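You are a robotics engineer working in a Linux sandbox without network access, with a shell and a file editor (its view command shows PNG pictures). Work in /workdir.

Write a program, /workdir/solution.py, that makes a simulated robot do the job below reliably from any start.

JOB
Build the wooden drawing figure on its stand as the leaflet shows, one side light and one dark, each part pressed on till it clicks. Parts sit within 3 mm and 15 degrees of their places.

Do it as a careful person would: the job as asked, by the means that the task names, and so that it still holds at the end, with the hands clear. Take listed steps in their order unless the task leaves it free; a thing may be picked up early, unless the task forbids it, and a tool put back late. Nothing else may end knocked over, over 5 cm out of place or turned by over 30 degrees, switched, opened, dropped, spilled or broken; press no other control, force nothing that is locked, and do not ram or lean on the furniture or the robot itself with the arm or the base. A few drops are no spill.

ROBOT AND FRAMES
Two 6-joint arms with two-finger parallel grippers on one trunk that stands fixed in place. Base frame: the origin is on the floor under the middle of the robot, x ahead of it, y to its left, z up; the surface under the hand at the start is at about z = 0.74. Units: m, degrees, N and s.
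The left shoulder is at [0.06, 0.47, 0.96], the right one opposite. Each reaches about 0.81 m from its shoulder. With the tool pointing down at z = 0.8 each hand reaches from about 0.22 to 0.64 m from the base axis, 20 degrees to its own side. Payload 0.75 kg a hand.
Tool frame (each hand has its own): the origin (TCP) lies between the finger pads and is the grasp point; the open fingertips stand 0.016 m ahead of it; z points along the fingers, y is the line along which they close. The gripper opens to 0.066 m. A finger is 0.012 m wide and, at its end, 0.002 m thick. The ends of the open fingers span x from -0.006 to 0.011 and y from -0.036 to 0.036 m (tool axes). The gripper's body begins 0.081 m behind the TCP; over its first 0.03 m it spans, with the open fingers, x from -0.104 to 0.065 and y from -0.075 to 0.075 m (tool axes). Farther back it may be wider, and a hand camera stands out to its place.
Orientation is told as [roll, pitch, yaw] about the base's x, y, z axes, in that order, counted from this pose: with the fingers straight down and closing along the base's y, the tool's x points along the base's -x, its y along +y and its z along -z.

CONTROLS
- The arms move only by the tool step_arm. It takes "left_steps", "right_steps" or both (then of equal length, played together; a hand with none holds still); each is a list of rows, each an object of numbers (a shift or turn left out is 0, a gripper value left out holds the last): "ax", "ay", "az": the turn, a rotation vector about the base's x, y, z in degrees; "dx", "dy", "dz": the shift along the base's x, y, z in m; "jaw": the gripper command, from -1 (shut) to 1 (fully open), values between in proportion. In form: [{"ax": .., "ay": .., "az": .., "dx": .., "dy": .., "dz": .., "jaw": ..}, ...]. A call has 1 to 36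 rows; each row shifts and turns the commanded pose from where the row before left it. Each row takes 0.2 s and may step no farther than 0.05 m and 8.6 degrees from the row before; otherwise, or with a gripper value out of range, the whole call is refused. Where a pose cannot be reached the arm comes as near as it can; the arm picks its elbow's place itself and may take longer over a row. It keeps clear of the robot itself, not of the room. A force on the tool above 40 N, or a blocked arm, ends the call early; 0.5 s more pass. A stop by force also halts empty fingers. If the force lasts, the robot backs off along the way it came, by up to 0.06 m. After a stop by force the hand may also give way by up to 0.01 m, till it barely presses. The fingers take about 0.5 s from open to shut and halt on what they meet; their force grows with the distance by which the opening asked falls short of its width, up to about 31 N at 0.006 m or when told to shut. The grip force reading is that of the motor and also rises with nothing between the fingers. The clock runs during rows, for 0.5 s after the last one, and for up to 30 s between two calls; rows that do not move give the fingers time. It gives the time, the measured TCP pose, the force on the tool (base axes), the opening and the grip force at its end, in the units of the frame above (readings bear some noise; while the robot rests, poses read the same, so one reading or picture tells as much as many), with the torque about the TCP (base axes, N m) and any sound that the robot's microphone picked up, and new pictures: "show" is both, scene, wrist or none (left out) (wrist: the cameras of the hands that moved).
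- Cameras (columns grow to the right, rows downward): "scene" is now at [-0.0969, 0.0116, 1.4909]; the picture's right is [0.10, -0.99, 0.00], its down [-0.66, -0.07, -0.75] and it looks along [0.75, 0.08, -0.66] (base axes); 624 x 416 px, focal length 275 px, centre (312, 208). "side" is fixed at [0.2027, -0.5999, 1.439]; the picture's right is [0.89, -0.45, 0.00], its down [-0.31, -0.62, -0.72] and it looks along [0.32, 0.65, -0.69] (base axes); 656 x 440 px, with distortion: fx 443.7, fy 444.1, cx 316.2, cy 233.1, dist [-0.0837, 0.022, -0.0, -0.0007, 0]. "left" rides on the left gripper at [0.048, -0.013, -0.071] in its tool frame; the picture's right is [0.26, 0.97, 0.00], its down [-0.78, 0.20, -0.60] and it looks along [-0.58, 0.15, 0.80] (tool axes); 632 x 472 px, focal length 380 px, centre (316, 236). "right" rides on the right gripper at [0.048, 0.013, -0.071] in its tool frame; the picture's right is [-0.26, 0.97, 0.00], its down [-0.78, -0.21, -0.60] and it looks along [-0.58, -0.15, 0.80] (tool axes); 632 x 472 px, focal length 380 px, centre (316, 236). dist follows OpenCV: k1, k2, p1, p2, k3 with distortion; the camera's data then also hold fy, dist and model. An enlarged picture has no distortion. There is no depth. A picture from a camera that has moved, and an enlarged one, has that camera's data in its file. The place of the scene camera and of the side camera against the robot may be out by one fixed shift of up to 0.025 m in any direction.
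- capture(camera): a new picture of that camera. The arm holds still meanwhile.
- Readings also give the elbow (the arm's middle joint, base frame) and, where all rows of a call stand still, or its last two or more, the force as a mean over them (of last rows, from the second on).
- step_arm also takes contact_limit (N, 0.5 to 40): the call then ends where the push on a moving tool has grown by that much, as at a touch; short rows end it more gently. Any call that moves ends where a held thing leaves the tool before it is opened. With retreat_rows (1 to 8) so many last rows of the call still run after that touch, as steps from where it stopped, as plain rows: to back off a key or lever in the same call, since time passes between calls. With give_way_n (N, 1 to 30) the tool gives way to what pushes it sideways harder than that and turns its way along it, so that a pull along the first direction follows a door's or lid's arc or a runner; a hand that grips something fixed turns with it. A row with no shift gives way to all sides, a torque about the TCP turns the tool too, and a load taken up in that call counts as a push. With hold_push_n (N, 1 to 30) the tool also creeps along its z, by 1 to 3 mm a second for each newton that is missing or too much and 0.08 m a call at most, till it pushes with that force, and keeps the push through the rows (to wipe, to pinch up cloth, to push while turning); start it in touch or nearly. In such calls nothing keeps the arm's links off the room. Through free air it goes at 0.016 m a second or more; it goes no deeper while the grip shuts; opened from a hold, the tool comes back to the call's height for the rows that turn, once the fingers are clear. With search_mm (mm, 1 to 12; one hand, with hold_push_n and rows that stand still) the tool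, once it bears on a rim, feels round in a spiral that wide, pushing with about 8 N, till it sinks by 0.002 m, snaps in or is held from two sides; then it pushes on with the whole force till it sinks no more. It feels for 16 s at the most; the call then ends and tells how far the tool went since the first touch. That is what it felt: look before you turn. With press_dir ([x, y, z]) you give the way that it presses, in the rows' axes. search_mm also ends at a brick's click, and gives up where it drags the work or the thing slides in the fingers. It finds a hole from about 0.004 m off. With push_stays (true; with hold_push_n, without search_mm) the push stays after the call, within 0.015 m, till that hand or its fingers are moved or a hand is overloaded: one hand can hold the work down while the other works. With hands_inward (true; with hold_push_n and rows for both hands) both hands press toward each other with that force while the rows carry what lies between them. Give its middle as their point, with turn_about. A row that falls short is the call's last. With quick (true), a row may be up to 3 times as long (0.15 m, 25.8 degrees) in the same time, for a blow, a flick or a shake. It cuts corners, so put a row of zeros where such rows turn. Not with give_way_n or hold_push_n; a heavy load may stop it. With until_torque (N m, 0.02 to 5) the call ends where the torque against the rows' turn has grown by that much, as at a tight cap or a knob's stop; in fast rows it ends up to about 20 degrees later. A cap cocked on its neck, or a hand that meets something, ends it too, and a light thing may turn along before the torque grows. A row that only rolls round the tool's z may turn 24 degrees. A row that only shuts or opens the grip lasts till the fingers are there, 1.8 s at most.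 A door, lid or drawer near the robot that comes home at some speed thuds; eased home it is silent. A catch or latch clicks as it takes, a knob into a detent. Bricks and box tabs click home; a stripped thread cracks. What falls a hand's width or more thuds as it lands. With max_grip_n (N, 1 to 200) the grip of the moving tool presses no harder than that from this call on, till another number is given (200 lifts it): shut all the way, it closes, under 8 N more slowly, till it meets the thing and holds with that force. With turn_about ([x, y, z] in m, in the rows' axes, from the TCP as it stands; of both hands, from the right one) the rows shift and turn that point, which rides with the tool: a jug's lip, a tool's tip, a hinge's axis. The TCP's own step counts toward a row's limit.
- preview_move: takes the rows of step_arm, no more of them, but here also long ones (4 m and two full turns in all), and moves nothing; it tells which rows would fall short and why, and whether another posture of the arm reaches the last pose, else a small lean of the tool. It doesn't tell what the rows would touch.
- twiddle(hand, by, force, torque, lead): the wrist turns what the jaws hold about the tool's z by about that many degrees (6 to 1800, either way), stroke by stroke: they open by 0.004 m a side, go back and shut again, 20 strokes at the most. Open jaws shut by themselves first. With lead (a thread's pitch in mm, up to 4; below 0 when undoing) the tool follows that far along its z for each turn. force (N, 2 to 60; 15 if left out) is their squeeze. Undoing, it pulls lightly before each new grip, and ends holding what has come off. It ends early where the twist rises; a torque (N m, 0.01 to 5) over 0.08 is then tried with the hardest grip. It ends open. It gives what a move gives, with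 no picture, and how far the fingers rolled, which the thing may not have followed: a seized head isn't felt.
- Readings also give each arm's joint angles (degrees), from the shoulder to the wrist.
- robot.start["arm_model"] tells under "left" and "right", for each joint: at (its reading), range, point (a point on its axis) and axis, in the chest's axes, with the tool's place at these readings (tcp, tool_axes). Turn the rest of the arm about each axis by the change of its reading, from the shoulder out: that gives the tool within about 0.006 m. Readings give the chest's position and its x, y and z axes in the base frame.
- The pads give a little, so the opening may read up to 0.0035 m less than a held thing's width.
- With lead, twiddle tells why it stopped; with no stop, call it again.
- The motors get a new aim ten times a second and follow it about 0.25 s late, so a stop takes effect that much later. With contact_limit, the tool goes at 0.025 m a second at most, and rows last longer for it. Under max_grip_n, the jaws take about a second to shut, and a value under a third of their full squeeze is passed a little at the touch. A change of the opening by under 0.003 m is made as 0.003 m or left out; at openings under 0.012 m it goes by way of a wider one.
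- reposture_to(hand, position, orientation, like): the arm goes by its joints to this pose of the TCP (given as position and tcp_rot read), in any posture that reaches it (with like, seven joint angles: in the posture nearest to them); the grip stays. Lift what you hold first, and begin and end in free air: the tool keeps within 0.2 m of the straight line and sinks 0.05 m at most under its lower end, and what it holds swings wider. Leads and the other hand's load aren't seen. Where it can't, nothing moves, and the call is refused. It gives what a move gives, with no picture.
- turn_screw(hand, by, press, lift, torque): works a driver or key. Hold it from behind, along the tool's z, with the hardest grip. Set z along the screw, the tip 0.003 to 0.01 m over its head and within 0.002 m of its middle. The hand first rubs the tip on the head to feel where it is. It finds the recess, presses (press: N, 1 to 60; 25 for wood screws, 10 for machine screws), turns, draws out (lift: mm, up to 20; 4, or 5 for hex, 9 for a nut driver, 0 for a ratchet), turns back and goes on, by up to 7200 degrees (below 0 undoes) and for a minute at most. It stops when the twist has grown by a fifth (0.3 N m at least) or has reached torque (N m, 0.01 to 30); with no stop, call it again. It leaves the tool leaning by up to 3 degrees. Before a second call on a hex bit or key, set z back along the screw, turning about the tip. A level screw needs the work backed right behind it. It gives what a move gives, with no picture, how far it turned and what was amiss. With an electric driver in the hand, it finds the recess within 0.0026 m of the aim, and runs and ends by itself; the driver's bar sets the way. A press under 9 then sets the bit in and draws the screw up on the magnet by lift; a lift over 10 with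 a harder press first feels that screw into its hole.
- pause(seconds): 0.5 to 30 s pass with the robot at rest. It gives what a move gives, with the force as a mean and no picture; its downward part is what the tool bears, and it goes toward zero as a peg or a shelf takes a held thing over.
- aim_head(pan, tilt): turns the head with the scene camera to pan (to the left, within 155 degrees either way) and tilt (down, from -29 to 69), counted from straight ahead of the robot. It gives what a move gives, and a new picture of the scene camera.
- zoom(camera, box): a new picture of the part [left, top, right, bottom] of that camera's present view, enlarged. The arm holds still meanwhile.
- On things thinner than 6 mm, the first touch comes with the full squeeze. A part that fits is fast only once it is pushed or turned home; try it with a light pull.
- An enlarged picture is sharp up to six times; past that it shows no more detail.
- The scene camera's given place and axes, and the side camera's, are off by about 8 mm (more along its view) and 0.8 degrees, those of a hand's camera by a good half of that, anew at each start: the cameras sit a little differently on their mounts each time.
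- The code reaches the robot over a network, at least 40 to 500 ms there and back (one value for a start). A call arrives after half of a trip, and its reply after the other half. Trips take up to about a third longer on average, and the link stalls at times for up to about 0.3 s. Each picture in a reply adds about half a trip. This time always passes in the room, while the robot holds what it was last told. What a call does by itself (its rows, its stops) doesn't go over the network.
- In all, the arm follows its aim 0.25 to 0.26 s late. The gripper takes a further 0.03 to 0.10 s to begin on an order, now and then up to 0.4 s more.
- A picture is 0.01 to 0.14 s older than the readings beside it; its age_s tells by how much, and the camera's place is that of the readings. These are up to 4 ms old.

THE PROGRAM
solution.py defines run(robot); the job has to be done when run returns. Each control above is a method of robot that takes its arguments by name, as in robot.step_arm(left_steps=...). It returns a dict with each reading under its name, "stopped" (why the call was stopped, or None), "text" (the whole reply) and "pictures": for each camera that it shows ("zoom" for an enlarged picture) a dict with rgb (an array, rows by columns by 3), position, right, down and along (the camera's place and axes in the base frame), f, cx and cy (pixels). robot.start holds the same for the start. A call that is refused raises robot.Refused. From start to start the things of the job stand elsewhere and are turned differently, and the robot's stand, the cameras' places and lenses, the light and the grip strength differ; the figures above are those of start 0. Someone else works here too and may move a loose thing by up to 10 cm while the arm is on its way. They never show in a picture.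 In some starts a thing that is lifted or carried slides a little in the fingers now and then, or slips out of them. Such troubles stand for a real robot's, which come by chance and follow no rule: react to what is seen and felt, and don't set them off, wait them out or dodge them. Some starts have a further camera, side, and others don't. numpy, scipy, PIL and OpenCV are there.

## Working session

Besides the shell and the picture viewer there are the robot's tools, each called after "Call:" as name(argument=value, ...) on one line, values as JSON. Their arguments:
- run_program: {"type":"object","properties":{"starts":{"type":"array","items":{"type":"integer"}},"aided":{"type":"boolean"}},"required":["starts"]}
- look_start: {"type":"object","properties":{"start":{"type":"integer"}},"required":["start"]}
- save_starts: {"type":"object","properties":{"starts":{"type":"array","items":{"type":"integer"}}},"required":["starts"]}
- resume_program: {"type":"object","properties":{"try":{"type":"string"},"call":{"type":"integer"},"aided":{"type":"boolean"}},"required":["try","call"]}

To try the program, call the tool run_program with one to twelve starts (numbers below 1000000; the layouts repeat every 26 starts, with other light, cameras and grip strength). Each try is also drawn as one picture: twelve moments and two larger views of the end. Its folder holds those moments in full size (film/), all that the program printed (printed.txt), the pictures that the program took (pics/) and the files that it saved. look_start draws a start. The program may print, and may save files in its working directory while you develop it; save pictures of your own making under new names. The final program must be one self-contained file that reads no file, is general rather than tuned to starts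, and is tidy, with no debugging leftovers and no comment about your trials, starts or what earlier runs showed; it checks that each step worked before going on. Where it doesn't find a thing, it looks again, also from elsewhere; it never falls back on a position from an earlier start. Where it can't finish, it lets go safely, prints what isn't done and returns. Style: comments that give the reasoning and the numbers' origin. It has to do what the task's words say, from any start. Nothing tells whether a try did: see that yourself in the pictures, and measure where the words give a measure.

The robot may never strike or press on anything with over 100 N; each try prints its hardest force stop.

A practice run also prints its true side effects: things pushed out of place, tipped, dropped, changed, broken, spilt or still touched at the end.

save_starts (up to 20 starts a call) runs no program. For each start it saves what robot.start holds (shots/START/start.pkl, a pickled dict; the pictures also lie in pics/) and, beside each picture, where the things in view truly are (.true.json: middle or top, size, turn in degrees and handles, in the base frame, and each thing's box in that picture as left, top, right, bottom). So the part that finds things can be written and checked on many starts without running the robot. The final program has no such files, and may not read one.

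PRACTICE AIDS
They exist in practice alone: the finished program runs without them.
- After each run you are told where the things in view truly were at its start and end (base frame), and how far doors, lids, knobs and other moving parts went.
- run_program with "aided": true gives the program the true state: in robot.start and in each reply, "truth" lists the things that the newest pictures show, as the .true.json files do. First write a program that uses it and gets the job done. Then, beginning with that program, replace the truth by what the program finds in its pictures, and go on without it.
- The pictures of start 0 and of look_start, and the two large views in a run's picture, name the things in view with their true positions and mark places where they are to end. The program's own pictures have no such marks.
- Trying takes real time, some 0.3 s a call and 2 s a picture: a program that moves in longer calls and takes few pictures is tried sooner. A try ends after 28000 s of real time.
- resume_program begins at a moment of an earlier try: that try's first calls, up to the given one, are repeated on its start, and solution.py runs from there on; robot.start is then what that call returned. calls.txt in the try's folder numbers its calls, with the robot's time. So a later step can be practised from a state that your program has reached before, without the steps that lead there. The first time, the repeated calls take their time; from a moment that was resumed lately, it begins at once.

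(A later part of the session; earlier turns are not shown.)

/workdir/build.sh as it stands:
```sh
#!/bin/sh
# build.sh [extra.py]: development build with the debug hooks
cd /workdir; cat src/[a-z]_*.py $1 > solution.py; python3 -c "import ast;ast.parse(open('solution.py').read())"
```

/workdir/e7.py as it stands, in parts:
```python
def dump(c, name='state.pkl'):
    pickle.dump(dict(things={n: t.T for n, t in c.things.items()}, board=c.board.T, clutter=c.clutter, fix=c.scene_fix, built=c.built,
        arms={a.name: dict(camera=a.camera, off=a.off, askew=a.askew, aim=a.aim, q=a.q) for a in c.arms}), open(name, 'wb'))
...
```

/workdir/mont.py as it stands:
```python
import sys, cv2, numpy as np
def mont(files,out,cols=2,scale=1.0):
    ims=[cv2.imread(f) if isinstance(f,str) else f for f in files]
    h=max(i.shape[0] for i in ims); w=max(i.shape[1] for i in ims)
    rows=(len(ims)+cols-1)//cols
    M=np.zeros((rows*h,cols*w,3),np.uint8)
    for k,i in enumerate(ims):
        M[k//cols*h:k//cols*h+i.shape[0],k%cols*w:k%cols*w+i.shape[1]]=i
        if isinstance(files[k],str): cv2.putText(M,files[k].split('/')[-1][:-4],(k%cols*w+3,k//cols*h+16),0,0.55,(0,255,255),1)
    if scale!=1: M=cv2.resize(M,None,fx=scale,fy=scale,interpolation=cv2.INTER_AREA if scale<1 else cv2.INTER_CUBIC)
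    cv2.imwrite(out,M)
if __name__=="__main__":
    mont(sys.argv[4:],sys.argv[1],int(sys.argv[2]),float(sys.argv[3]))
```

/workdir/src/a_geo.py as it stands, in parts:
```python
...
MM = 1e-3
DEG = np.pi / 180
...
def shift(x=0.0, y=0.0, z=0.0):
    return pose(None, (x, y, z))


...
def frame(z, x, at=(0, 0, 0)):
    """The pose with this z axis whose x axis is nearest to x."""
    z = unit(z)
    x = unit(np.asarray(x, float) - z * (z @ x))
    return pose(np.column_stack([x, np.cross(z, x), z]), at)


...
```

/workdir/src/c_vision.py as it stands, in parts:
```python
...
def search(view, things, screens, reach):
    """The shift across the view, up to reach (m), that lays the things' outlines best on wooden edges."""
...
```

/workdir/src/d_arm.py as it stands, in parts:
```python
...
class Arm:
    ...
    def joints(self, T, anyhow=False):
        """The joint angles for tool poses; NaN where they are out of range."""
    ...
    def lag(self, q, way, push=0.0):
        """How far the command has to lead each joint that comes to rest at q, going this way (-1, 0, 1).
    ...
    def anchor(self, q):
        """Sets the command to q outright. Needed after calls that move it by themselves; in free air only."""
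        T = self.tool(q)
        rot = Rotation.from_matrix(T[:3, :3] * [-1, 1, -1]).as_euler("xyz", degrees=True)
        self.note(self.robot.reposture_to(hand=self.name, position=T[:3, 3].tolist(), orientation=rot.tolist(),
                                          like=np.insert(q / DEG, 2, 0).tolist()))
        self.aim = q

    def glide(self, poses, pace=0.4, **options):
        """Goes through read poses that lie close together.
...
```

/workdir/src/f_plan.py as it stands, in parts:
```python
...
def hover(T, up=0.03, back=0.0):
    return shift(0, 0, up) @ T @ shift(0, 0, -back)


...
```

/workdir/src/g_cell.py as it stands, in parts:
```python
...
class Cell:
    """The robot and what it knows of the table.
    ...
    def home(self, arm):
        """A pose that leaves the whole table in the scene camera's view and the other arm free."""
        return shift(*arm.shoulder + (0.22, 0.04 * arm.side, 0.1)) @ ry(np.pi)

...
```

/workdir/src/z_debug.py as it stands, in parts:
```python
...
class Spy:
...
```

Call:
run_program(starts=[4,7,16])

```text
start 4: the program crashed; ended at 222 s after 123 calls; force stops 0; side effects: none; picture: runs/020_start4/film.png
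truly, at the start (base frame, m): weighted figure stand middle [0.462, 0.07, 0.83], turned -90.0 degrees; light foot middle [0.348, 0.091, 0.758], turned -30.0 degrees; light shin middle [0.276, 0.313, 0.749], turned 112.0 degrees; light thigh middle [0.461, 0.21, 0.759], turned 131.0 degrees; dark foot middle [0.364, -0.023, 0.758], turned -10.0 degrees; dark shin middle [0.358, -0.073, 0.757], turned 19.0 degrees; dark thigh middle [0.324, -0.189, 0.759], turned 162.0 degrees; hips middle [0.562, 0.096, 0.764], turned 89.0 degrees; chest middle [0.442, -0.283, 0.755], turned 171.0 degrees; head middle [0.527, 0.29, 0.772], turned -90.0 degrees; light upper arm middle [0.587, 0.017, 0.748], turned -50.0 degrees; light forearm middle [0.412, 0.322, 0.755], turned -14.0 degrees; light hand middle [0.349, 0.346, 0.755], turned 24.0 degrees; dark upper arm middle [0.428, -0.046, 0.757], turned -46.0 degrees; dark forearm middle [0.467, -0.099, 0.755], turned -2.0 degrees; dark hand middle [0.61, 0.095, 0.746], turned 132.0 degrees
truly, at the end (base frame, m): weighted figure stand middle [0.462, 0.07, 0.83], turned -90.0 degrees; light foot middle [0.453, 0.109, 0.778], turned 5.0 degrees; light shin middle [0.276, 0.313, 0.749], turned 112.0 degrees; light thigh middle [0.461, 0.209, 0.759], turned 131.0 degrees; dark foot middle [0.408, -0.142, 0.758], turned 30.0 degrees; dark shin middle [0.358, -0.074, 0.757], turned 19.0 degrees; dark thigh middle [0.324, -0.189, 0.759], turned 162.0 degrees; hips middle [0.562, 0.096, 0.764], turned 89.0 degrees; chest middle [0.442, -0.283, 0.755], turned 171.0 degrees; head middle [0.527, 0.29, 0.772], turned -90.0 degrees; light upper arm middle [0.587, 0.017, 0.748], turned -50.0 degrees; light forearm middle [0.412, 0.322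, 0.755], turned -14.0 degrees; light hand middle [0.349, 0.346, 0.755], turned 23.0 degrees; dark upper arm middle [0.428, -0.046, 0.757], turned -46.0 degrees; dark forearm middle [0.467, -0.099, 0.755], turned -2.0 degrees; dark hand middle [0.61, 0.095, 0.746], turned 132.0 degrees
  s = (x.conj() * x).real
solution.py:432: RuntimeWarning: overflow encountered in matmul
  change = self.hinge @ shift(*step[:3]) @ turn(step[3:]) @ inv(self.hinge)
solution.py:434: RuntimeWarning: invalid value encountered in matmul
  member.T = change @ member.T
solution.py:943: RuntimeWarning: invalid value encountered in cast
  cv2.fillConvexPoly(mask, np.round(cv2.convexHull(cloud.astype(np.float32)) * 8).astype(np.int32), 1, shift=3)
solution.py:948: RuntimeWarning: invalid value encountered in cast
  corner = np.floor(cloud.min(0)).astype(int) - margin
solution.py:949: RuntimeWarning: invalid value encountered in cast
  return corner, np.ceil(cloud.max(0)).astype(int) + margin + 1 - corner
  r = _umath_linalg.det(a, signature=signature)
Traceback (most recent call last):
  File "solution.py", line 1922, in run
    if not c.take(nm, st): continue
           ~~~~~~^^^^^^^^
  File "solution.py", line 1718, in take
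    far, turned = gap(planned, goal())
                  ~~~^^^^^^^^^^^^^^^^^
  File "solution.py", line 86, in gap
    return np.linalg.norm(A[:3, 3] - B[:3, 3]), np.linalg.norm(rotvec(inv(A) @ B))
                                                               ~~~~~~^^^^^^^^^^^^
  File "solution.py", line 56, in rotvec
    return Rotation.from_matrix(T[:3, :3]).as_rotvec()
           ~~~~~~~~~~~~~~~~~~~~^^^^^^^^^^^
  File "scipy/spatial/transform/_rotation.pyx", line 1159, in scipy.spatial.transform._rotation.Rotation.from_matrix
numpy.linalg.LinAlgError: SVD did not converge

start 7: the program ran to its end; ended at 87 s after 45 calls; force stops 0; side effects: figure light foot is still touched; picture: runs/020_start7/film.png
truly, at the start (base frame, m): weighted figure stand middle [0.462, -0.08, 0.83], turned -90.0 degrees; light foot middle [0.595, -0.125, 0.749], turned -37.0 degrees; light shin middle [0.44, 0.14, 0.757], turned -41.0 degrees; light thigh middle [0.344, 0.2, 0.759], turned 99.0 degrees; dark foot middle [0.34, -0.303, 0.758], turned 46.0 degrees; dark shin middle [0.457, -0.318, 0.757], turned -88.0 degrees; dark thigh middle [0.624, -0.265, 0.75], turned -148.0 degrees; hips middle [0.555, -0.022, 0.764], turned -96.0 degrees; chest middle [0.326, -0.438, 0.755], turned 173.0 degrees; head middle [0.527, 0.14, 0.772], turned -90.0 degrees; light upper arm middle [0.274, -0.191, 0.748], turned 173.0 degrees; light forearm middle [0.52, 0.19, 0.755], turned -11.0 degrees; light hand middle [0.606, 0.147, 0.746], turned -54.0 degrees; dark upper arm middle [0.464, -0.209, 0.757], turned 180.0 degrees; dark forearm middle [0.396, -0.306, 0.755], turned 60.0 degrees; dark hand middle [0.491, -0.348, 0.755], turned 151.0 degrees
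truly, at the end (base frame, m): weighted figure stand middle [0.462, -0.08, 0.83], turned -90.0 degrees; light foot middle [0.411, -0.249, 0.808], turned 34.0 degrees; light shin middle [0.44, 0.14, 0.757], turned -41.0 degrees; light thigh middle [0.344, 0.2, 0.759], turned 99.0 degrees; dark foot middle [0.34, -0.303, 0.758], turned 46.0 degrees; dark shin middle [0.457, -0.318, 0.757], turned -88.0 degrees; dark thigh middle [0.624, -0.265, 0.75], turned -148.0 degrees; hips middle [0.555, -0.022, 0.764], turned -96.0 degrees; chest middle [0.326, -0.438, 0.755], turned 173.0 degrees; head middle [0.527, 0.14, 0.772], turned -90.0 degrees; light upper arm middle [0.274, -0.191, 0.748], turned 173.0 degrees; light forearm middle [0.52, 0.19, 0.755], turned -11.0 degrees; light hand middle [0.606, 0.147, 0.746], turned -54.0 degrees; dark upper arm middle [0.464, -0.209, 0.757], turned 180.0 degrees; dark forearm middle [0.396, -0.306, 0.755], turned 56.0 degrees; dark hand middle [0.491, -0.348, 0.755], turned 151.0 degrees
setback the right arm has no clear way

start 16: the program ran to its end; ended at 91 s after 42 calls; force stops 0; side effects: none; picture: runs/020_start16/film.png
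truly, at the start (base frame, m): weighted figure stand middle [0.461, 0.027, 0.83], turned -95.0 degrees; light foot middle [0.59, 0.042, 0.749], turned 13.0 degrees; light shin middle [0.42, 0.231, 0.757], turned 115.0 degrees; light thigh middle [0.382, 0.318, 0.759], turned 79.0 degrees; dark foot middle [0.347, -0.043, 0.758], turned -140.0 degrees; dark shin middle [0.357, -0.161, 0.757], turned 99.0 degrees; dark thigh middle [0.347, -0.244, 0.759], turned 50.0 degrees; hips middle [0.311, 0.098, 0.759], turned -165.0 degrees; chest middle [0.547, -0.128, 0.763], turned -97.0 degrees; head middle [0.545, 0.241, 0.772], turned -95.0 degrees; light upper arm middle [0.423, 0.352, 0.748], turned 117.0 degrees; light forearm middle [0.574, 0.305, 0.755], turned 36.0 degrees; light hand middle [0.532, 0.312, 0.755], turned -100.0 degrees; dark upper arm middle [0.439, -0.081, 0.777], turned -95.0 degrees; dark forearm middle [0.401, -0.073, 0.755], turned 0.0 degrees; dark hand middle [0.486, -0.231, 0.755], turned 140.0 degrees
truly, at the end (base frame, m): weighted figure stand middle [0.461, 0.027, 0.83], turned -95.0 degrees; light foot middle [0.597, 0.037, 0.749], turned 27.0 degrees; light shin middle [0.42, 0.231, 0.757], turned 114.0 degrees; light thigh middle [0.382, 0.318, 0.759], turned 79.0 degrees; dark foot middle [0.347, -0.043, 0.758], turned -140.0 degrees; dark shin middle [0.357, -0.161, 0.757], turned 99.0 degrees; dark thigh middle [0.347, -0.244, 0.759], turned 50.0 degrees; hips middle [0.311, 0.098, 0.759], turned -165.0 degrees; chest middle [0.547, -0.128, 0.763], turned -97.0 degrees; head middle [0.545, 0.24, 0.772], turned -95.0 degrees; light upper arm middle [0.423, 0.352, 0.748], turned 117.0 degrees; light forearm middle [0.574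, 0.305, 0.755], turned 36.0 degrees; light hand middle [0.533, 0.312, 0.755], turned -100.0 degrees; dark upper arm middle [0.439, -0.081, 0.777], turned -95.0 degrees; dark forearm middle [0.401, -0.073, 0.755], turned 0.0 degrees; dark hand middle [0.486, -0.232, 0.755], turned 140.0 degrees
setback the left arm has no clear way
```

```bash
cd /workdir && for s in 4 7 16; do tail -n +3 runs/020_start$s/log.txt | cut -c1-230; echo; done
```

```text
c11 60s 30p stock doubtful [] light hand:1.77 head:1.75 stand:1.73 light shin:1.73 dark thigh:1.69 light thigh:1.69 dark upper arm:1.68 light upper arm:1.66 dark foot:1.66 dark shin:1.66 chest:1.65 light foot:1.63 dark forearm:1.6
c11 61s 31p look left d001 he:0.89 lith:0.93 lifa:0.80 bo:0.91 [-4.0 18.4 1.5] [0.8 -1.5 -0.7]
c11 62s 32p look right d002 st:0.89 dath:0.86 daupar:0.88 liupar:0.86 dafo:0.86 dash:0.92 ch:0.69 dafa:0.87 bo:0.93 [-5.7 14.6 4.6] [0.8 3.4 0.1]
c11 62s 32p site [460.9 75.3 749.5] True
c11 65s 35p STEP light foot left 8.78 False False [3.8 6.6 -6.4] [-3.2 -5.6 -7.7]
c13 88s 35p look left d003 lifo:0.84 bo:0.90 [-2.2 -0.2 3.7] [0.2 -1.5 -1.2]
c16 92s 35p look left d004 lifo:0.82 [-3.0 0.3 2.2] [-0.1 -1.6 -1.1]
c16 92s 35p miss [-3.4 0.8 -24.1] [0.2 0.1 -0.0] tips 18.33
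c21 101s 35p look left d005 lifo:0.78 [-3.4 0.4 1.6] [-0.2 -1.6 -1.1]
c21 101s 35p miss [0.8 -1.6 -1.0] [-0.3 0.3 -0.4] tips 2.36
c23 106s 36p closed 42.80 43.72
c25 111s 36p held d006 lifo:0.82 [1.3 0.8 -1.5] [4.5 -0.9 4.4] 42.80
c27 121s 36p look left d007 he:0.86 lish:0.89 lith:0.89 [-7.2 -1.3 -4.2] [1.6 1.2 -1.0]
c30 126s 36p look left d008 lish:0.70 lith:0.87 [-7.1 -1.7 -4.2] [1.4 1.2 -1.2]
c31 129s 36p put down [-0.9 -0.2 -0.2] [1.2 -1.7 7.5]
c35 137s 37p look left d009 liha:0.76 lish:0.73 lith:0.74 lifa:0.87 lifo:0.76 [-7.7 0.7 -3.0] [1.7 1.8 -0.9]
c35 138s 37p STEP light foot left 4.64 True False [-0.0 -6.9 -7.2] [-0.0 7.2 -6.9]
c38 149s 38p look left d010 st:0.83 lith:0.83 lifo:0.80 [-0.2 4.1 -1.2] [-0.4 1.6 -1.4]
c42 155s 38p look left d011 st:0.73 lifo:0.80 [-0.7 4.2 -2.2] [-0.1 1.9 -1.4]
c42 155s 38p miss [3.2 -3.3 -23.5] [-1.1 0.7 -0.8] tips 16.47
c45 161s 38p look left d012 lifo:0.83 [-0.8 4.2 -3.0] [-0.1 1.6 -1.4]
c45 161s 38p miss [1.1 -0.9 0.2] [-0.3 -2.1 0.2] tips 1.48
c47 166s 38p closed 42.50 43.72
c49 171s 38p held d013 lifo:0.79 [-0.9 0.5 -0.2] [2.4 -0.5 0.8] 42.50
c52 184s 39p look right d014 st:0.78 daupar:0.70 liupar:0.86 dafa:0.74 hi:0.77 daha:0.89 [9.8 2.9 7.8] [-1.5 -1.7 0.8]
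c55 190s 40p    d015 st:0.81 lifo:0.64
c55 190s 40p    d016 st:0.81 lifo:0.64
c55 190s 40p    d017 st:0.81 lifo:0.64
c55 190s 40p sight [-3.8 -0.8 30.2] [1.7 -0.5 1.1] sigma [0.7 0.9 0.6] inhand [0.3 -0.4 -0.6] [-0.6 0.1 0.0] off [-1.6 5.9 -2.6] [-1.4 0.6 -1.4]
c62 202s 40p    d018 st:0.79 lifo:0.53
c62 202s 40p    d019 st:0.79 lifo:0.53
c62 202s 40p    d020 st:0.79 lifo:0.53
c62 202s 40p sight [-1.3 2.4 13.0] [0.2 0.8 -0.0] sigma [0.8 0.9 0.5] inhand [-0.2 -0.1 0.4] [0.4 0.4 0.0] off [-1.7 5.8 -2.6] [-1.4 0.6 -1.4]
c69 212s 40p    d021 st:0.79 lifo:0.58
c69 212s 41p    d022 st:0.79 lifo:0.58
c69 212s 41p    d023 st:0.79 lifo:0.58
c69 212s 41p sight [-2.7 0.8 12.9] [-0.1 1.1 -0.5] sigma [0.8 0.9 0.5] inhand [0.1 -0.0 -0.3] [0.9 0.9 0.3] off [-1.6 5.9 -2.7] [-1.4 0.6 -1.4]
c76 223s 41p    d024 st:0.78 lifo:0.54
c76 223s 41p    d025 st:0.78 lifo:0.54
c76 223s 41p    d026 st:0.78 lifo:0.54
c76 223s 41p sight [-3.4 1.8 12.3] [0.5 1.0 0.5] sigma [0.9 0.9 0.5] inhand [-0.0 -0.1 -0.1] [-0.0 0.4 -0.0] off [-1.8 6.2 -2.7] [-1.5 0.7 -1.6]
c77 225s 41p down 0.01 [-2.0 1.3 7.8] [-9.5 5.5 6.4] 42.50
c78 228s 41p down 0.00 [-1.2 2.5 8.2] [0.6 1.2 9.5] 42.50
c81 233s 41p    d027 st:0.77 lifo:0.60
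c81 233s 41p    d028 st:0.77 lifo:0.60
c81 233s 41p    d029 st:0.77 lifo:0.60
c81 233s 41p sight [-1.6 2.4 7.6] [0.9 -0.8 0.3] sigma [1.0 0.8 0.5] inhand [-0.1 0.1 0.2] [-0.1 -0.4 0.2] off [-2.2 6.6 -3.1] [-1.6 0.6 -1.6]
c82 236s 41p push 3 [-0.9 2.8 7.9] [0.1 2.2 15.6] 42.50
c83 238s 41p push 6 [-0.8 2.8 7.4] [-2.5 2.7 19.1] 42.80
c84 239s 41p push 9 [-1.4 2.7 6.3] [-5.9 5.1 19.0] 42.80
c85 241s 41p push 12 [-2.2 2.9 2.0] [-1.6 1.1 20.5] 42.80
c86 243s 41p push 15 [-2.7 2.8 1.3] [-1.0 1.2 24.1] 42.50
c87 244s 41p push 18 [-2.9 2.7 1.1] [-5.0 2.6 27.8] 42.50
c88 246s 41p push 22 [-3.0 2.8 1.0] [-0.7 0.3 33.4] 42.50
c92 253s 42p    d030 st:0.78 lifo:0.22
c92 253s 42p    d031 st:0.78 lifo:0.22
c92 253s 42p    d032 st:0.78 lifo:0.22
c92 253s 42p sight [-4.2 1.8 1.1] [0.3 -0.6 -0.3] sigma [2.9 0.9 0.8] inhand [0.3 -0.2 -1.1] [0.8 -0.7 0.6] off [-2.1 6.5 -3.1] [-1.6 0.9 -1.7]
c95 261s 45p STEP dark foot right 7.26 False False [-1.3 2.2 -9.7] [-4.8 8.4 2.6]
c98 273s 46p look right d033 dath:0.78 daupar:0.87 dafo:0.75 dash:0.83 [0.8 -0.2 5.2] [2.7 -0.5 1.2]
c101 277s 46p look right d034 daupar:0.78 dafo:0.81 dash:0.79 [0.9 -1.7 2.1] [2.6 -0.7 1.4]
c101 277s 46p miss [-4.1 2.7 -21.6] [0.9 -0.4 0.2] tips 21.88
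c103 279s 46p look right d035 dafo:0.65 dash:0.62 [1.0 -1.3 2.4] [2.3 -0.5 1.3]
c103 280s 46p miss [0.1 0.3 1.0] [-1.7 5.7 -0.4] tips 3.10
c105 282s 46p closed 42.80 43.43
c107 285s 46p held d036 dafo:0.58 [1.7 -0.1 -0.9] [-2.8 -0.8 -0.8] 42.80
c109 291s 47p look right d037 dath:0.75 dafa:0.90 [-1.1 1.7 7.3] [1.7 0.1 0.8]
c112 295s 47p look right d038 dath:0.54 [-0.9 1.4 7.1] [1.5 0.3 0.5]
c113 297s 47p put down [2.2 0.7 2.9] [-7.9 -6.9 8.1]
c117 304s 47p look right d039 dath:0.82 ch:0.72 dafa:0.88 dafo:0.87 [1.6 -0.6 7.0] [2.4 3.6 1.0]
c117 304s 48p STEP dark foot right 6.28 True False [-0.0 7.7 -6.4] [-0.0 -6.4 -7.7]
c119 310s 48p look right d040 dath:0.83 daupar:0.62 dash:0.82 dafa:0.91 dafo:0.60 [-2.7 -3.7 2.7] [-3.4 0.9 -0.5]
c119 312s 50p stock doubtful ['dark thigh', 'dark forearm', 'dark foot'] dark forearm:1.51 dark foot:1.28 dark thigh:1.25 MISSING []
c119 315s 52p STEP dark foot right 14.17 False False [6.6 -3.8 -6.4] [-5.6 3.2 -7.7]
c121 325s 53p look right d041 ch:0.69 dafa:0.82 dafo:0.42 dath:0.80 [-1.0 5.3 6.3] [1.6 -1.6 1.2]
c121 327s 55p stock doubtful ['chest', 'dark foot'] dark foot:1.58 MISSING []
c121 329s 58p STEP dark foot right 9.26 True False [-0.0 8.3 -5.6] [-0.0 -5.6 -8.3]
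c123 338s 58p look right d042 daupar:0.58 dash:0.80 dafa:0.87 dath:0.93 dafo:0.62 [-0.2 -9.2 -13.6] [-3.2 -1.8 -0.4]
c123 338s 59p stock doubtful [] MISSING []

c9 54s 27p stock doubtful [] light thigh:1.82 light hand:1.80 head:1.77 light shin:1.75 dark thigh:1.71 light upper arm:1.70 stand:1.70 dark upper arm:1.69 hips:1.67 chest:1.65 light forearm:1.65 dark forearm:1.65 light foot:1.62 
c9 55s 28p look left d001 lith:0.89 liha:0.84 he:0.93 lish:0.91 st:0.88 lifa:0.75 bo:0.93 [2.9 22.0 0.9] [-6.7 -2.1 -4.1]
c9 57s 29p look right d002 dath:0.94 st:0.88 daupar:0.90 ch:0.78 dafa:0.87 lifo:0.84 dafo:0.75 dash:0.86 bo:0.93 [-5.1 16.8 0.4] [-0.3 0.2 0.2]
c9 57s 29p site [460.5 -86.1 749.8] True
c9 59s 30p STEP light foot right 14.92 False False [2.3 -4.1 -8.8] [-4.4 7.6 -4.7]
c11 82s 31p look right d003 lifo:0.87 [-2.7 -10.3 4.6] [-0.7 -0.4 0.5]
c14 86s 31p look right d004 lifo:0.89 [-3.1 -9.7 3.6] [-0.9 -0.6 0.6]
c14 86s 31p miss [-0.1 2.6 -22.3] [-1.1 -1.2 -0.5] tips 20.47
c19 93s 31p look right d005 lifo:0.92 [-3.1 -9.5 3.1] [-1.1 -0.8 0.6]
c19 93s 31p miss [-0.0 -1.7 1.0] [-1.5 -1.9 -0.5] tips 0.12
c21 96s 31p closed 42.80 43.42
c23 101s 31p held d006 lifo:0.93 [0.9 0.7 -2.1] [5.2 -0.6 -1.9] 42.80
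c25 113s 32p look right d007 daupar:0.71 dafo:0.55 daha:0.81 dash:0.68 [-4.9 -2.1 1.2] [1.2 0.7 0.3]
c28 119s 32p look right d008 daupar:0.53 dafa:0.69 dafo:0.19 daha:0.84 dash:0.54 [-5.7 -2.3 0.1] [0.8 0.4 0.6]
c29 121s 32p put down [0.4 1.0 0.7] [-8.8 -7.1 8.2]
c33 128s 33p look right d009 dath:0.54 daupar:0.65 dafa:0.80 dafo:0.59 daha:0.87 dash:0.68 lifo:0.80 [-4.9 -1.5 -0.0] [1.4 0.3 0.5]
c33 132s 36p STEP light foot right 13.52 True False [-0.0 8.2 -5.7] [0.1 -5.7 -8.2]
c35 139s 37p look right d010 daupar:0.78 dafa:0.92 dafo:0.71 daha:0.89 dash:0.85 lifo:0.90 bo:0.88 [0.1 -6.8 2.6] [-0.6 0.5 0.5]
c38 143s 37p look right d011 daupar:0.89 dafa:0.91 dafo:0.66 dash:0.78 lifo:0.90 bo:0.78 [-0.5 -6.7 2.5] [-0.7 0.3 0.3]
c38 143s 37p miss [-0.2 -2.5 -25.0] [-0.7 0.4 -0.3] tips 22.57
c41 149s 37p look right d012 daupar:0.86 dafa:0.90 lifo:0.88 [-0.9 -6.4 2.3] [-0.7 0.2 0.3]
c41 149s 37p miss [0.2 -0.5 0.6] [-1.2 -0.2 -0.7] tips 1.90
c43 153s 37p closed 42.80 43.67
c45 159s 37p held d013 lifo:0.87 [0.6 0.2 -1.2] [2.6 1.1 1.7] 42.80

c9 53s 28p stock doubtful [] light hand:1.78 light shin:1.78 dark shin:1.77 head:1.75 light upper arm:1.73 light thigh:1.72 dark hand:1.72 stand:1.71 dark thigh:1.69 dark foot:1.68 chest:1.65 hips:1.65 dark upper arm:1.65 dark for
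c9 55s 29p look left d001 liha:0.93 lish:0.88 he:0.93 liupar:0.86 lith:0.87 st:0.92 lifa:0.78 bo:0.89 [12.6 3.9 0.6] [-1.0 1.5 -0.4]
c9 55s 30p stock doubtful [] MISSING ['light foot']
c9 56s 31p look right d002 dash:0.90 daha:0.88 st:0.72 dath:0.87 dafo:0.85 ch:0.83 daupar:0.86 dafa:0.86 bo:0.93 [7.3 8.6 4.1] [-2.6 0.8 1.2]
c9 59s 33p stock doubtful [] MISSING ['light foot']
c11 83s 34p look right d003 st:0.86 ch:0.78 bo:0.88 [5.4 -2.5 7.6] [-1.7 1.6 1.5]
c11 84s 35p stock doubtful [] light foot:1.44 MISSING []
c11 84s 35p site [464.2 24.5 750.0] True
c11 88s 39p STEP light foot left 32.36 False True [7.3 -1.1 -6.7] [-6.3 2.8 -7.3]
c14 100s 39p look left d004 ch:0.83 lifo:0.70 [3.8 -5.3 4.0] [1.5 2.5 -1.9]
c17 105s 39p look left d005 lifo:0.78 [4.1 -5.9 1.8] [1.6 2.7 -2.0]
c17 105s 39p miss [1.3 0.2 -21.2] [0.0 1.0 -0.7] tips 15.29
c22 114s 40p look left d006 lifo:0.77 [4.0 -5.8 0.9] [1.5 2.9 -1.9]
c22 114s 40p miss [-3.2 1.8 -0.8] [-1.4 0.4 -0.7] tips 3.10
c27 124s 40p look left d007 lifo:0.80 [4.1 -5.9 1.3] [1.5 2.9 -1.9]
c27 124s 40p miss [-2.1 2.1 -1.5] [-0.3 -0.1 -0.5] tips 3.23
c29 127s 40p closed 0.00 44.75
c31 130s 40p held d008 lifo:0.10 [1.4 0.2 0.4] [0.1 3.7 -0.0] 0.00
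c33 138s 41p look left d009 liha:0.79 lish:0.81 he:0.92 st:0.76 lifa:0.91 bo:0.72 [10.7 6.3 0.9] [-0.6 -1.0 0.1]
c37 142s 41p look left d010 liha:0.74 lish:0.88 he:0.81 st:0.47 lifa:0.90 [10.6 6.5 2.3] [-0.6 -0.6 0.3]
c38 144s 41p put down [-1.2 -0.2 -4.0] [-1.7 4.2 5.8]
c42 151s 41p look left d011 liha:0.75 lish:0.83 st:0.75 hi:0.70 lifo:0.00 bo:0.69 [10.4 4.2 1.8] [-1.3 -0.7 -0.3]
c42 151s 42p stock doubtful ['light foot'] MISSING ['light foot']
```

```bash
cd /workdir && python3 - <<'E'
import re
t=open('runs/020_start4/raw.txt').read().split('\n#')
for b in t:
    m=re.match(r'#?(\d+) (\w+) (.*)',b)
    n=int(m[1])
    if 50<=n<=88 and m[2]=='step_arm':
        g=lambda k: re.search(k+r': (.*)',b)[1]
        print(n,m[3][:70].ljust(70),g('left_position'),g('left_tcp_rot'),g('left_joint angles'))
E
python3 mont.py v/a.png 3 0.7 runs/020_start4/d01[4-9].jpg runs/020_start4/d020.jpg runs/020_start4/d02[7-9].jpg runs/020_start4/d03[01].jpg
```

```text
50 {'left_steps': ('7 rows', [0.0913, -0.1199, -0.005], None)}            [0.4501, 0.0978, 0.8169] [2.7, -46.6, -91.0] [30.7, 37.4, 0.0, 96.6, 70.3, 40.1, -113.8]
51 {'right_steps': ('23 rows', [0.1061, 0.4154, -0.2003], None)}          [0.4507, 0.0969, 0.8173] [2.9, -46.7, -91.1] [30.7, 37.5, 0.0, 96.4, 70.4, 40.1, -113.7]
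56 {'left_steps': ('3 rows', [0.0047, 0.0008, -0.0191], None)}            [0.4519, 0.0951, 0.7974] [0.9, -46.0, -90.8] [30.6, 40.9, 0.0, 93.9, 69.4, 41.2, -113.5]
57 {'left_steps': ('3 rows', [0.0039, -0.004, 0.0185], None)}             [0.4552, 0.0943, 0.8017] [1.2, -45.9, -90.6] [30.6, 40.6, 0.0, 93.4, 68.5, 41.1, -112.2]
58 {'left_steps': ('3 rows', [-0.0127, 0.0061, -0.0245], None)}           [0.4505, 0.0957, 0.7966] [0.2, -46.0, -90.1] [30.6, 40.9, 0.0, 94.2, 69.5, 41.3, -113.2]
59 {'left_steps': ('3 rows', [0.012, -0.0057, 0.0235], None)}             [0.4545, 0.0948, 0.8001] [1.1, -45.8, -90.7] [30.6, 40.7, 0.0, 93.5, 68.6, 41.1, -112.4]
63 {'left_steps': ('2 rows', [-0.0041, 0.0061, -0.0059], None)}           [0.4537, 0.0964, 0.7995] [1.3, -46.3, -90.7] [30.4, 40.6, 0.0, 94.2, 69.9, 41.0, -113.9]
64 {'left_steps': ('2 rows', [-0.0041, -0.0045, 0.0002], None)}           [0.4527, 0.0962, 0.8] [1.6, -46.5, -91.0] [30.5, 40.4, 0.0, 94.6, 70.6, 40.8, -114.7]
65 {'left_steps': ('2 rows', [0.0048, 0.002, -0.0108], None)}             [0.4547, 0.0958, 0.7985] [1.7, -46.2, -90.9] [30.5, 40.7, 0.0, 94.1, 70.0, 40.6, -114.2]
66 {'left_steps': ('2 rows', [-0.0027, 0.0002, 0.0111], None)}            [0.4535, 0.0959, 0.8004] [1.3, -46.5, -90.4] [30.5, 40.4, 0.0, 94.5, 70.5, 40.7, -114.1]
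70 {'left_steps': ('2 rows', [0.0011, 0.0006, -0.0004], None)}            [0.454, 0.0961, 0.8003] [2.0, -47.0, -90.2] [30.5, 40.3, 0.0, 95.2, 72.3, 40.0, -115.7]
71 {'left_steps': ('2 rows', [-0.0024, 0.0013, -0.0091], None)}           [0.4534, 0.0964, 0.7995] [2.2, -47.1, -90.1] [30.5, 40.2, 0.0, 95.6, 73.2, 39.7, -116.6]
72 {'left_steps': ('2 rows', [0.0043, -0.0006, -0.0006], None)}           [0.4532, 0.0965, 0.7994] [2.3, -47.1, -90.3] [30.5, 40.2, 0.0, 95.6, 73.0, 39.8, -116.6]
73 {'left_steps': ('2 rows', [0.0003, -0.0002, 0.0004], None)}            [0.4539, 0.0961, 0.8] [2.2, -47.0, -90.3] [30.5, 40.3, 0.0, 95.3, 72.7, 39.9, -116.2]
77 {'left_steps': ('3 rows', [0.0005, 0.0002, -0.0071], None)}            [0.4536, 0.0956, 0.7952] [2.0, -47.8, -90.6] [30.3, 41.2, 0.0, 95.2, 74.2, 40.6, -118.1]
78 {'left_steps': ('2 rows', [-0.0057, 0.0016, -0.0102], None)}           [0.4547, 0.0949, 0.7955] [2.4, -48.2, -90.7] [30.2, 41.3, 0.0, 95.2, 75.1, 40.4, -118.9]
82 {'left_steps': ('1 rows', [-0.0022, 0.0022, -0.0072], None)}           [0.4551, 0.0946, 0.7955] [2.9, -48.4, -91.1] [30.2, 41.3, 0.0, 95.3, 75.7, 40.3, -119.7]
83 {'left_steps': ('1 rows', [-0.0023, 0.0019, -0.0061], None)}           [0.4551, 0.0945, 0.795] [3.1, -48.4, -91.4] [30.2, 41.4, 0.0, 95.3, 75.9, 40.3, -120.2]
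84 {'left_steps': ('1 rows', [-0.0023, 0.002, -0.006], None)}             [0.455, 0.095, 0.794] [2.6, -48.1, -90.7] [30.3, 41.5, 0.0, 95.2, 75.4, 40.2, -119.3]
85 {'left_steps': ('1 rows', [-0.0024, 0.002, -0.006], None)}             [0.4552, 0.0957, 0.7897] [2.6, -47.8, -90.6] [30.3, 41.9, 0.0, 95.2, 75.4, 39.8, -119.5]
86 {'left_steps': ('1 rows', [-0.0024, 0.0021, -0.0059], None)}           [0.4551, 0.0962, 0.789] [2.5, -47.8, -90.4] [30.3, 42.0, 0.0, 95.2, 75.5, 39.8, -119.6]
87 {'left_steps': ('1 rows', [-0.0025, 0.0021, -0.0059], None)}           [0.4551, 0.0963, 0.7889] [1.9, -47.9, -89.6] [30.2, 42.0, 0.0, 95.3, 75.7, 39.8, -119.2]
88 {'left_steps': ('2 rows', [-0.0034, 0.0028, -0.0078], None)}           [0.4552, 0.0964, 0.7888] [2.0, -47.9, -89.7] [30.2, 42.0, 0.0, 95.3, 75.8, 39.8, -119.3]
```

View /workdir/v/a.png

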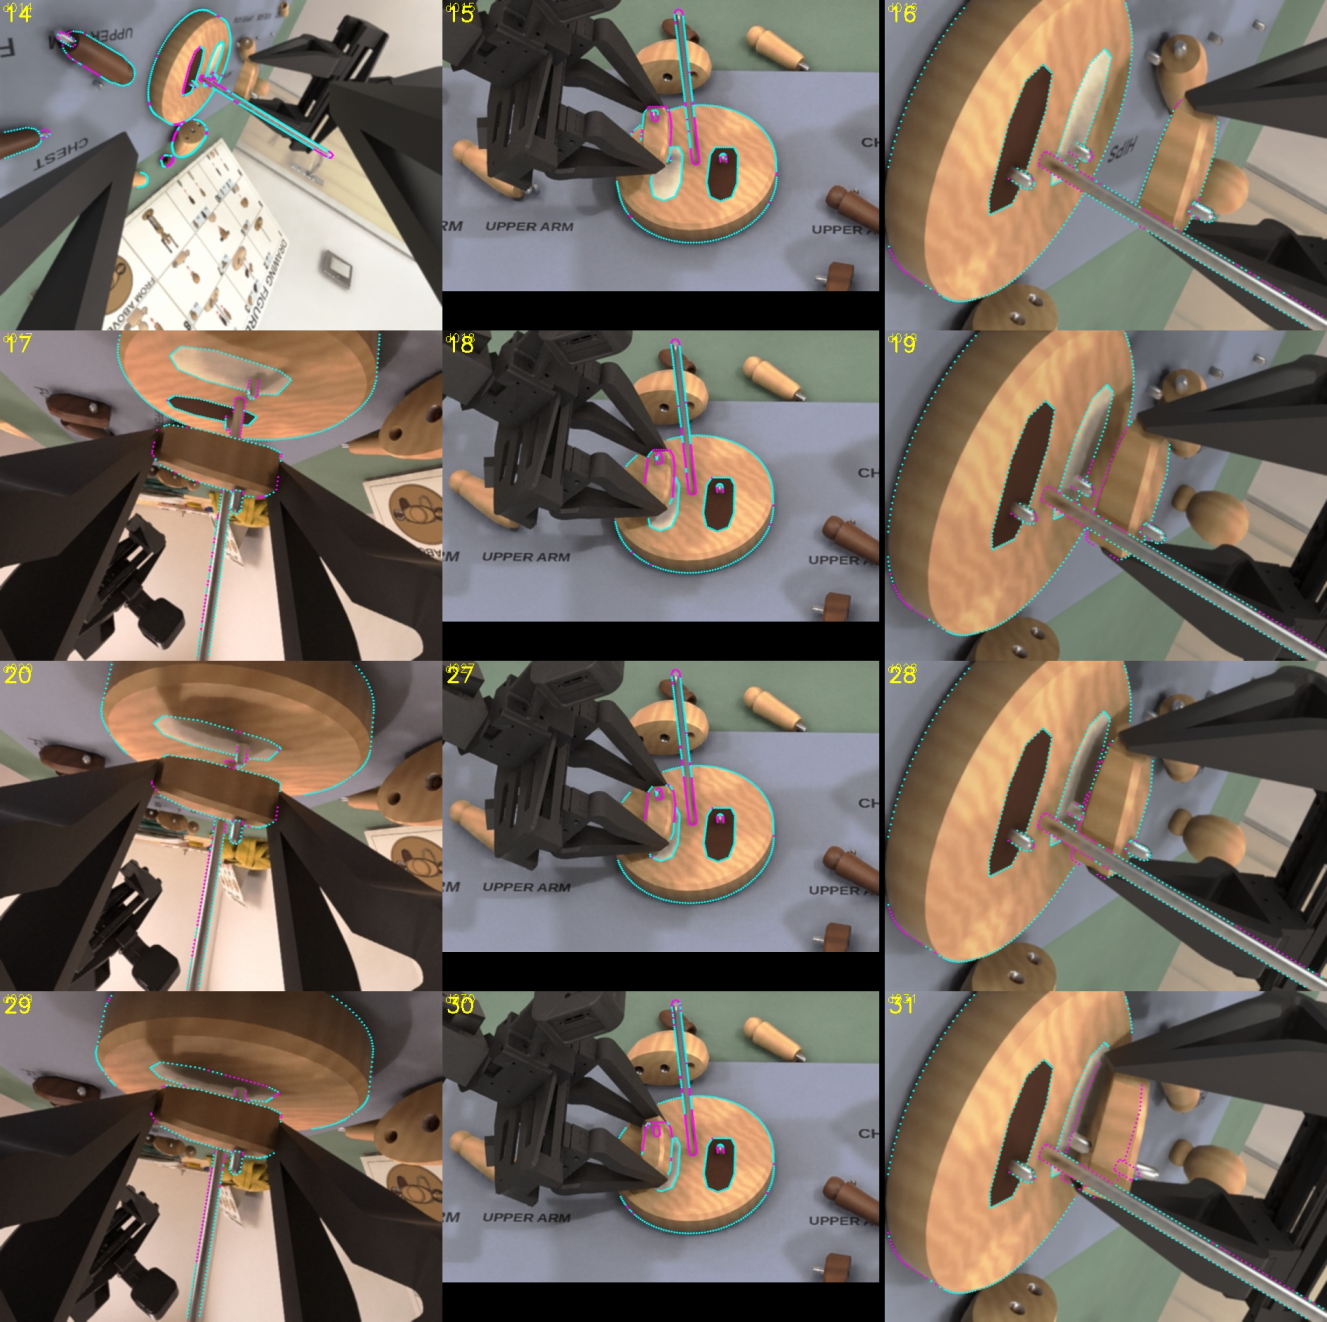

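```bash
cd /workdir && cat > e9.py <<'E'
def run(robot):
    c = Cell(Spy(robot)); data = []
    for arm in c.arms: arm.anchor(arm.joints(c.home(arm)))
    for arm in c.arms:
        s = arm.side
        for at, lean in (((0.45, 0.04, 0.97), 46), ((0.43, 0.02, 1.0), 20), ((0.36, 0.25, 0.86), 80), ((0.55, 0.2, 0.84), 60)):
            along = np.array([0, -s * np.cos(lean * DEG), -np.sin(lean * DEG)])
            T = frame(along, (0, 0, -1), np.multiply(at, (1, s, 1)))
            if np.isnan(arm.joints(T)).any(): continue
            arm.anchor(arm.joints(hover(T, 0.04)))
            for d in [(0, 0, 20), (0, 0, 14), (0, 0, 9), (0, 0, 5), (0, 0, 0), (2, 0, 0), (4, 0, 0), (2, 0, 0), (0, 0, 0), (0, 2, 0), (0, 4, 0), (0, 2, 0), (0, 0, 0), (0, 0, 5), (0, 0, 10), (0, 0, 15)]:
                q0 = arm.q
                arm.glide([shift(*np.multiply(d, MM)) @ T])
                data.append((arm.name, lean, d, q0, arm.last[0], arm.last[1], arm.aim, arm.q, arm.lag(arm.q, 0), arm.lag(arm.q, 1) - arm.lag(arm.q, 0), (arm.T[:3, 3] - T[:3, 3]) / MM - d))
        arm.anchor(arm.joints(c.home(arm)))
    pickle.dump(data, open('data.pkl', 'wb'))
E
./build.sh e9.py
```

```text
(no output)
```

Call:
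run_program(starts=[4,7,16])

```text
start 4: the program ran to its end; ended at 177 s after 140 calls; force stops 0; side effects: none; picture: runs/021_start4/film.png
truly, at the start (base frame, m): weighted figure stand middle [0.462, 0.07, 0.83], turned -90.0 degrees; light foot middle [0.348, 0.091, 0.758], turned -30.0 degrees; light shin middle [0.276, 0.313, 0.749], turned 112.0 degrees; light thigh middle [0.461, 0.21, 0.759], turned 131.0 degrees; dark foot middle [0.364, -0.023, 0.758], turned -10.0 degrees; dark shin middle [0.358, -0.073, 0.757], turned 19.0 degrees; dark thigh middle [0.324, -0.189, 0.759], turned 162.0 degrees; hips middle [0.562, 0.096, 0.764], turned 89.0 degrees; chest middle [0.442, -0.283, 0.755], turned 171.0 degrees; head middle [0.527, 0.29, 0.772], turned -90.0 degrees; light upper arm middle [0.587, 0.017, 0.748], turned -50.0 degrees; light forearm middle [0.412, 0.322, 0.755], turned -14.0 degrees; light hand middle [0.349, 0.346, 0.755], turned 24.0 degrees; dark upper arm middle [0.428, -0.046, 0.757], turned -46.0 degrees; dark forearm middle [0.467, -0.099, 0.755], turned -2.0 degrees; dark hand middle [0.61, 0.095, 0.746], turned 132.0 degrees
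truly, at the end (base frame, m): weighted figure stand middle [0.462, 0.07, 0.83], turned -90.0 degrees; light foot middle [0.348, 0.091, 0.758], turned -30.0 degrees; light shin middle [0.276, 0.313, 0.749], turned 112.0 degrees; light thigh middle [0.461, 0.21, 0.759], turned 131.0 degrees; dark foot middle [0.364, -0.023, 0.758], turned -10.0 degrees; dark shin middle [0.358, -0.073, 0.757], turned 19.0 degrees; dark thigh middle [0.324, -0.189, 0.759], turned 162.0 degrees; hips middle [0.562, 0.096, 0.764], turned 89.0 degrees; chest middle [0.442, -0.283, 0.755], turned 171.0 degrees; head middle [0.527, 0.29, 0.772], turned -90.0 degrees; light upper arm middle [0.587, 0.017, 0.748], turned -50.0 degrees; light forearm middle [0.412, 0.322, 0.755], turned -14.0 degrees; light hand middle [0.349, 0.346, 0.755], turned 24.0 degrees; dark upper arm middle [0.428, -0.046, 0.757], turned -46.0 degrees; dark forearm middle [0.467, -0.099, 0.755], turned -2.0 degrees; dark hand middle [0.61, 0.095, 0.746], turned 132.0 degrees

start 7: the program ran to its end; ended at 156 s after 140 calls; force stops 0; side effects: none; picture: runs/021_start7/film.png
truly, at the start (base frame, m): weighted figure stand middle [0.462, -0.08, 0.83], turned -90.0 degrees; light foot middle [0.595, -0.125, 0.749], turned -37.0 degrees; light shin middle [0.44, 0.14, 0.757], turned -41.0 degrees; light thigh middle [0.344, 0.2, 0.759], turned 99.0 degrees; dark foot middle [0.34, -0.303, 0.758], turned 46.0 degrees; dark shin middle [0.457, -0.318, 0.757], turned -88.0 degrees; dark thigh middle [0.624, -0.265, 0.75], turned -148.0 degrees; hips middle [0.555, -0.022, 0.764], turned -96.0 degrees; chest middle [0.326, -0.438, 0.755], turned 173.0 degrees; head middle [0.527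, 0.14, 0.772], turned -90.0 degrees; light upper arm middle [0.274, -0.191, 0.748], turned 173.0 degrees; light forearm middle [0.52, 0.19, 0.755], turned -11.0 degrees; light hand middle [0.606, 0.147, 0.746], turned -54.0 degrees; dark upper arm middle [0.464, -0.209, 0.757], turned 180.0 degrees; dark forearm middle [0.396, -0.306, 0.755], turned 60.0 degrees; dark hand middle [0.491, -0.348, 0.755], turned 151.0 degrees
truly, at the end (base frame, m): weighted figure stand middle [0.462, -0.08, 0.83], turned -90.0 degrees; light foot middle [0.595, -0.125, 0.749], turned -37.0 degrees; light shin middle [0.44, 0.14, 0.757], turned -41.0 degrees; light thigh middle [0.344, 0.2, 0.759], turned 99.0 degrees; dark foot middle [0.34, -0.303, 0.758], turned 46.0 degrees; dark shin middle [0.457, -0.318, 0.757], turned -88.0 degrees; dark thigh middle [0.624, -0.265, 0.75], turned -148.0 degrees; hips middle [0.555, -0.022, 0.764], turned -96.0 degrees; chest middle [0.326, -0.438, 0.755], turned 173.0 degrees; head middle [0.527, 0.14, 0.772], turned -90.0 degrees; light upper arm middle [0.274, -0.191, 0.748], turned 173.0 degrees; light forearm middle [0.52, 0.19, 0.755], turned -11.0 degrees; light hand middle [0.606, 0.147, 0.746], turned -54.0 degrees; dark upper arm middle [0.464, -0.209, 0.757], turned 180.0 degrees; dark forearm middle [0.396, -0.306, 0.755], turned 60.0 degrees; dark hand middle [0.491, -0.348, 0.755], turned 151.0 degrees

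start 16: the program ran to its end; ended at 153 s after 140 calls; force stops 0; side effects: none; picture: runs/021_start16/film.png
truly, at the start (base frame, m): weighted figure stand middle [0.461, 0.027, 0.83], turned -95.0 degrees; light foot middle [0.59, 0.042, 0.749], turned 13.0 degrees; light shin middle [0.42, 0.231, 0.757], turned 115.0 degrees; light thigh middle [0.382, 0.318, 0.759], turned 79.0 degrees; dark foot middle [0.347, -0.043, 0.758], turned -140.0 degrees; dark shin middle [0.357, -0.161, 0.757], turned 99.0 degrees; dark thigh middle [0.347, -0.244, 0.759], turned 50.0 degrees; hips middle [0.311, 0.098, 0.759], turned -165.0 degrees; chest middle [0.547, -0.128, 0.763], turned -97.0 degrees; head middle [0.545, 0.241, 0.772], turned -95.0 degrees; light upper arm middle [0.423, 0.352, 0.748], turned 117.0 degrees; light forearm middle [0.574, 0.305, 0.755], turned 36.0 degrees; light hand middle [0.532, 0.312, 0.755], turned -100.0 degrees; dark upper arm middle [0.439, -0.081, 0.777], turned -95.0 degrees; dark forearm middle [0.401, -0.073, 0.755], turned 0.0 degrees; dark hand middle [0.486, -0.231, 0.755], turned 140.0 degrees
truly, at the end (base frame, m): weighted figure stand middle [0.461, 0.027, 0.83], turned -95.0 degrees; light foot middle [0.59, 0.042, 0.749], turned 13.0 degrees; light shin middle [0.42, 0.231, 0.757], turned 115.0 degrees; light thigh middle [0.382, 0.318, 0.759], turned 79.0 degrees; dark foot middle [0.347, -0.043, 0.758], turned -140.0 degrees; dark shin middle [0.357, -0.161, 0.757], turned 99.0 degrees; dark thigh middle [0.347, -0.244, 0.759], turned 50.0 degrees; hips middle [0.311, 0.098, 0.759], turned -165.0 degrees; chest middle [0.547, -0.128, 0.763], turned -97.0 degrees; head middle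 [0.545, 0.241, 0.772], turned -95.0 degrees; light upper arm middle [0.423, 0.352, 0.748], turned 117.0 degrees; light forearm middle [0.574, 0.305, 0.755], turned 36.0 degrees; light hand middle [0.532, 0.312, 0.755], turned -100.0 degrees; dark upper arm middle [0.439, -0.081, 0.777], turned -95.0 degrees; dark forearm middle [0.401, -0.073, 0.755], turned 0.0 degrees; dark hand middle [0.486, -0.231, 0.755], turned 140.0 degrees
```

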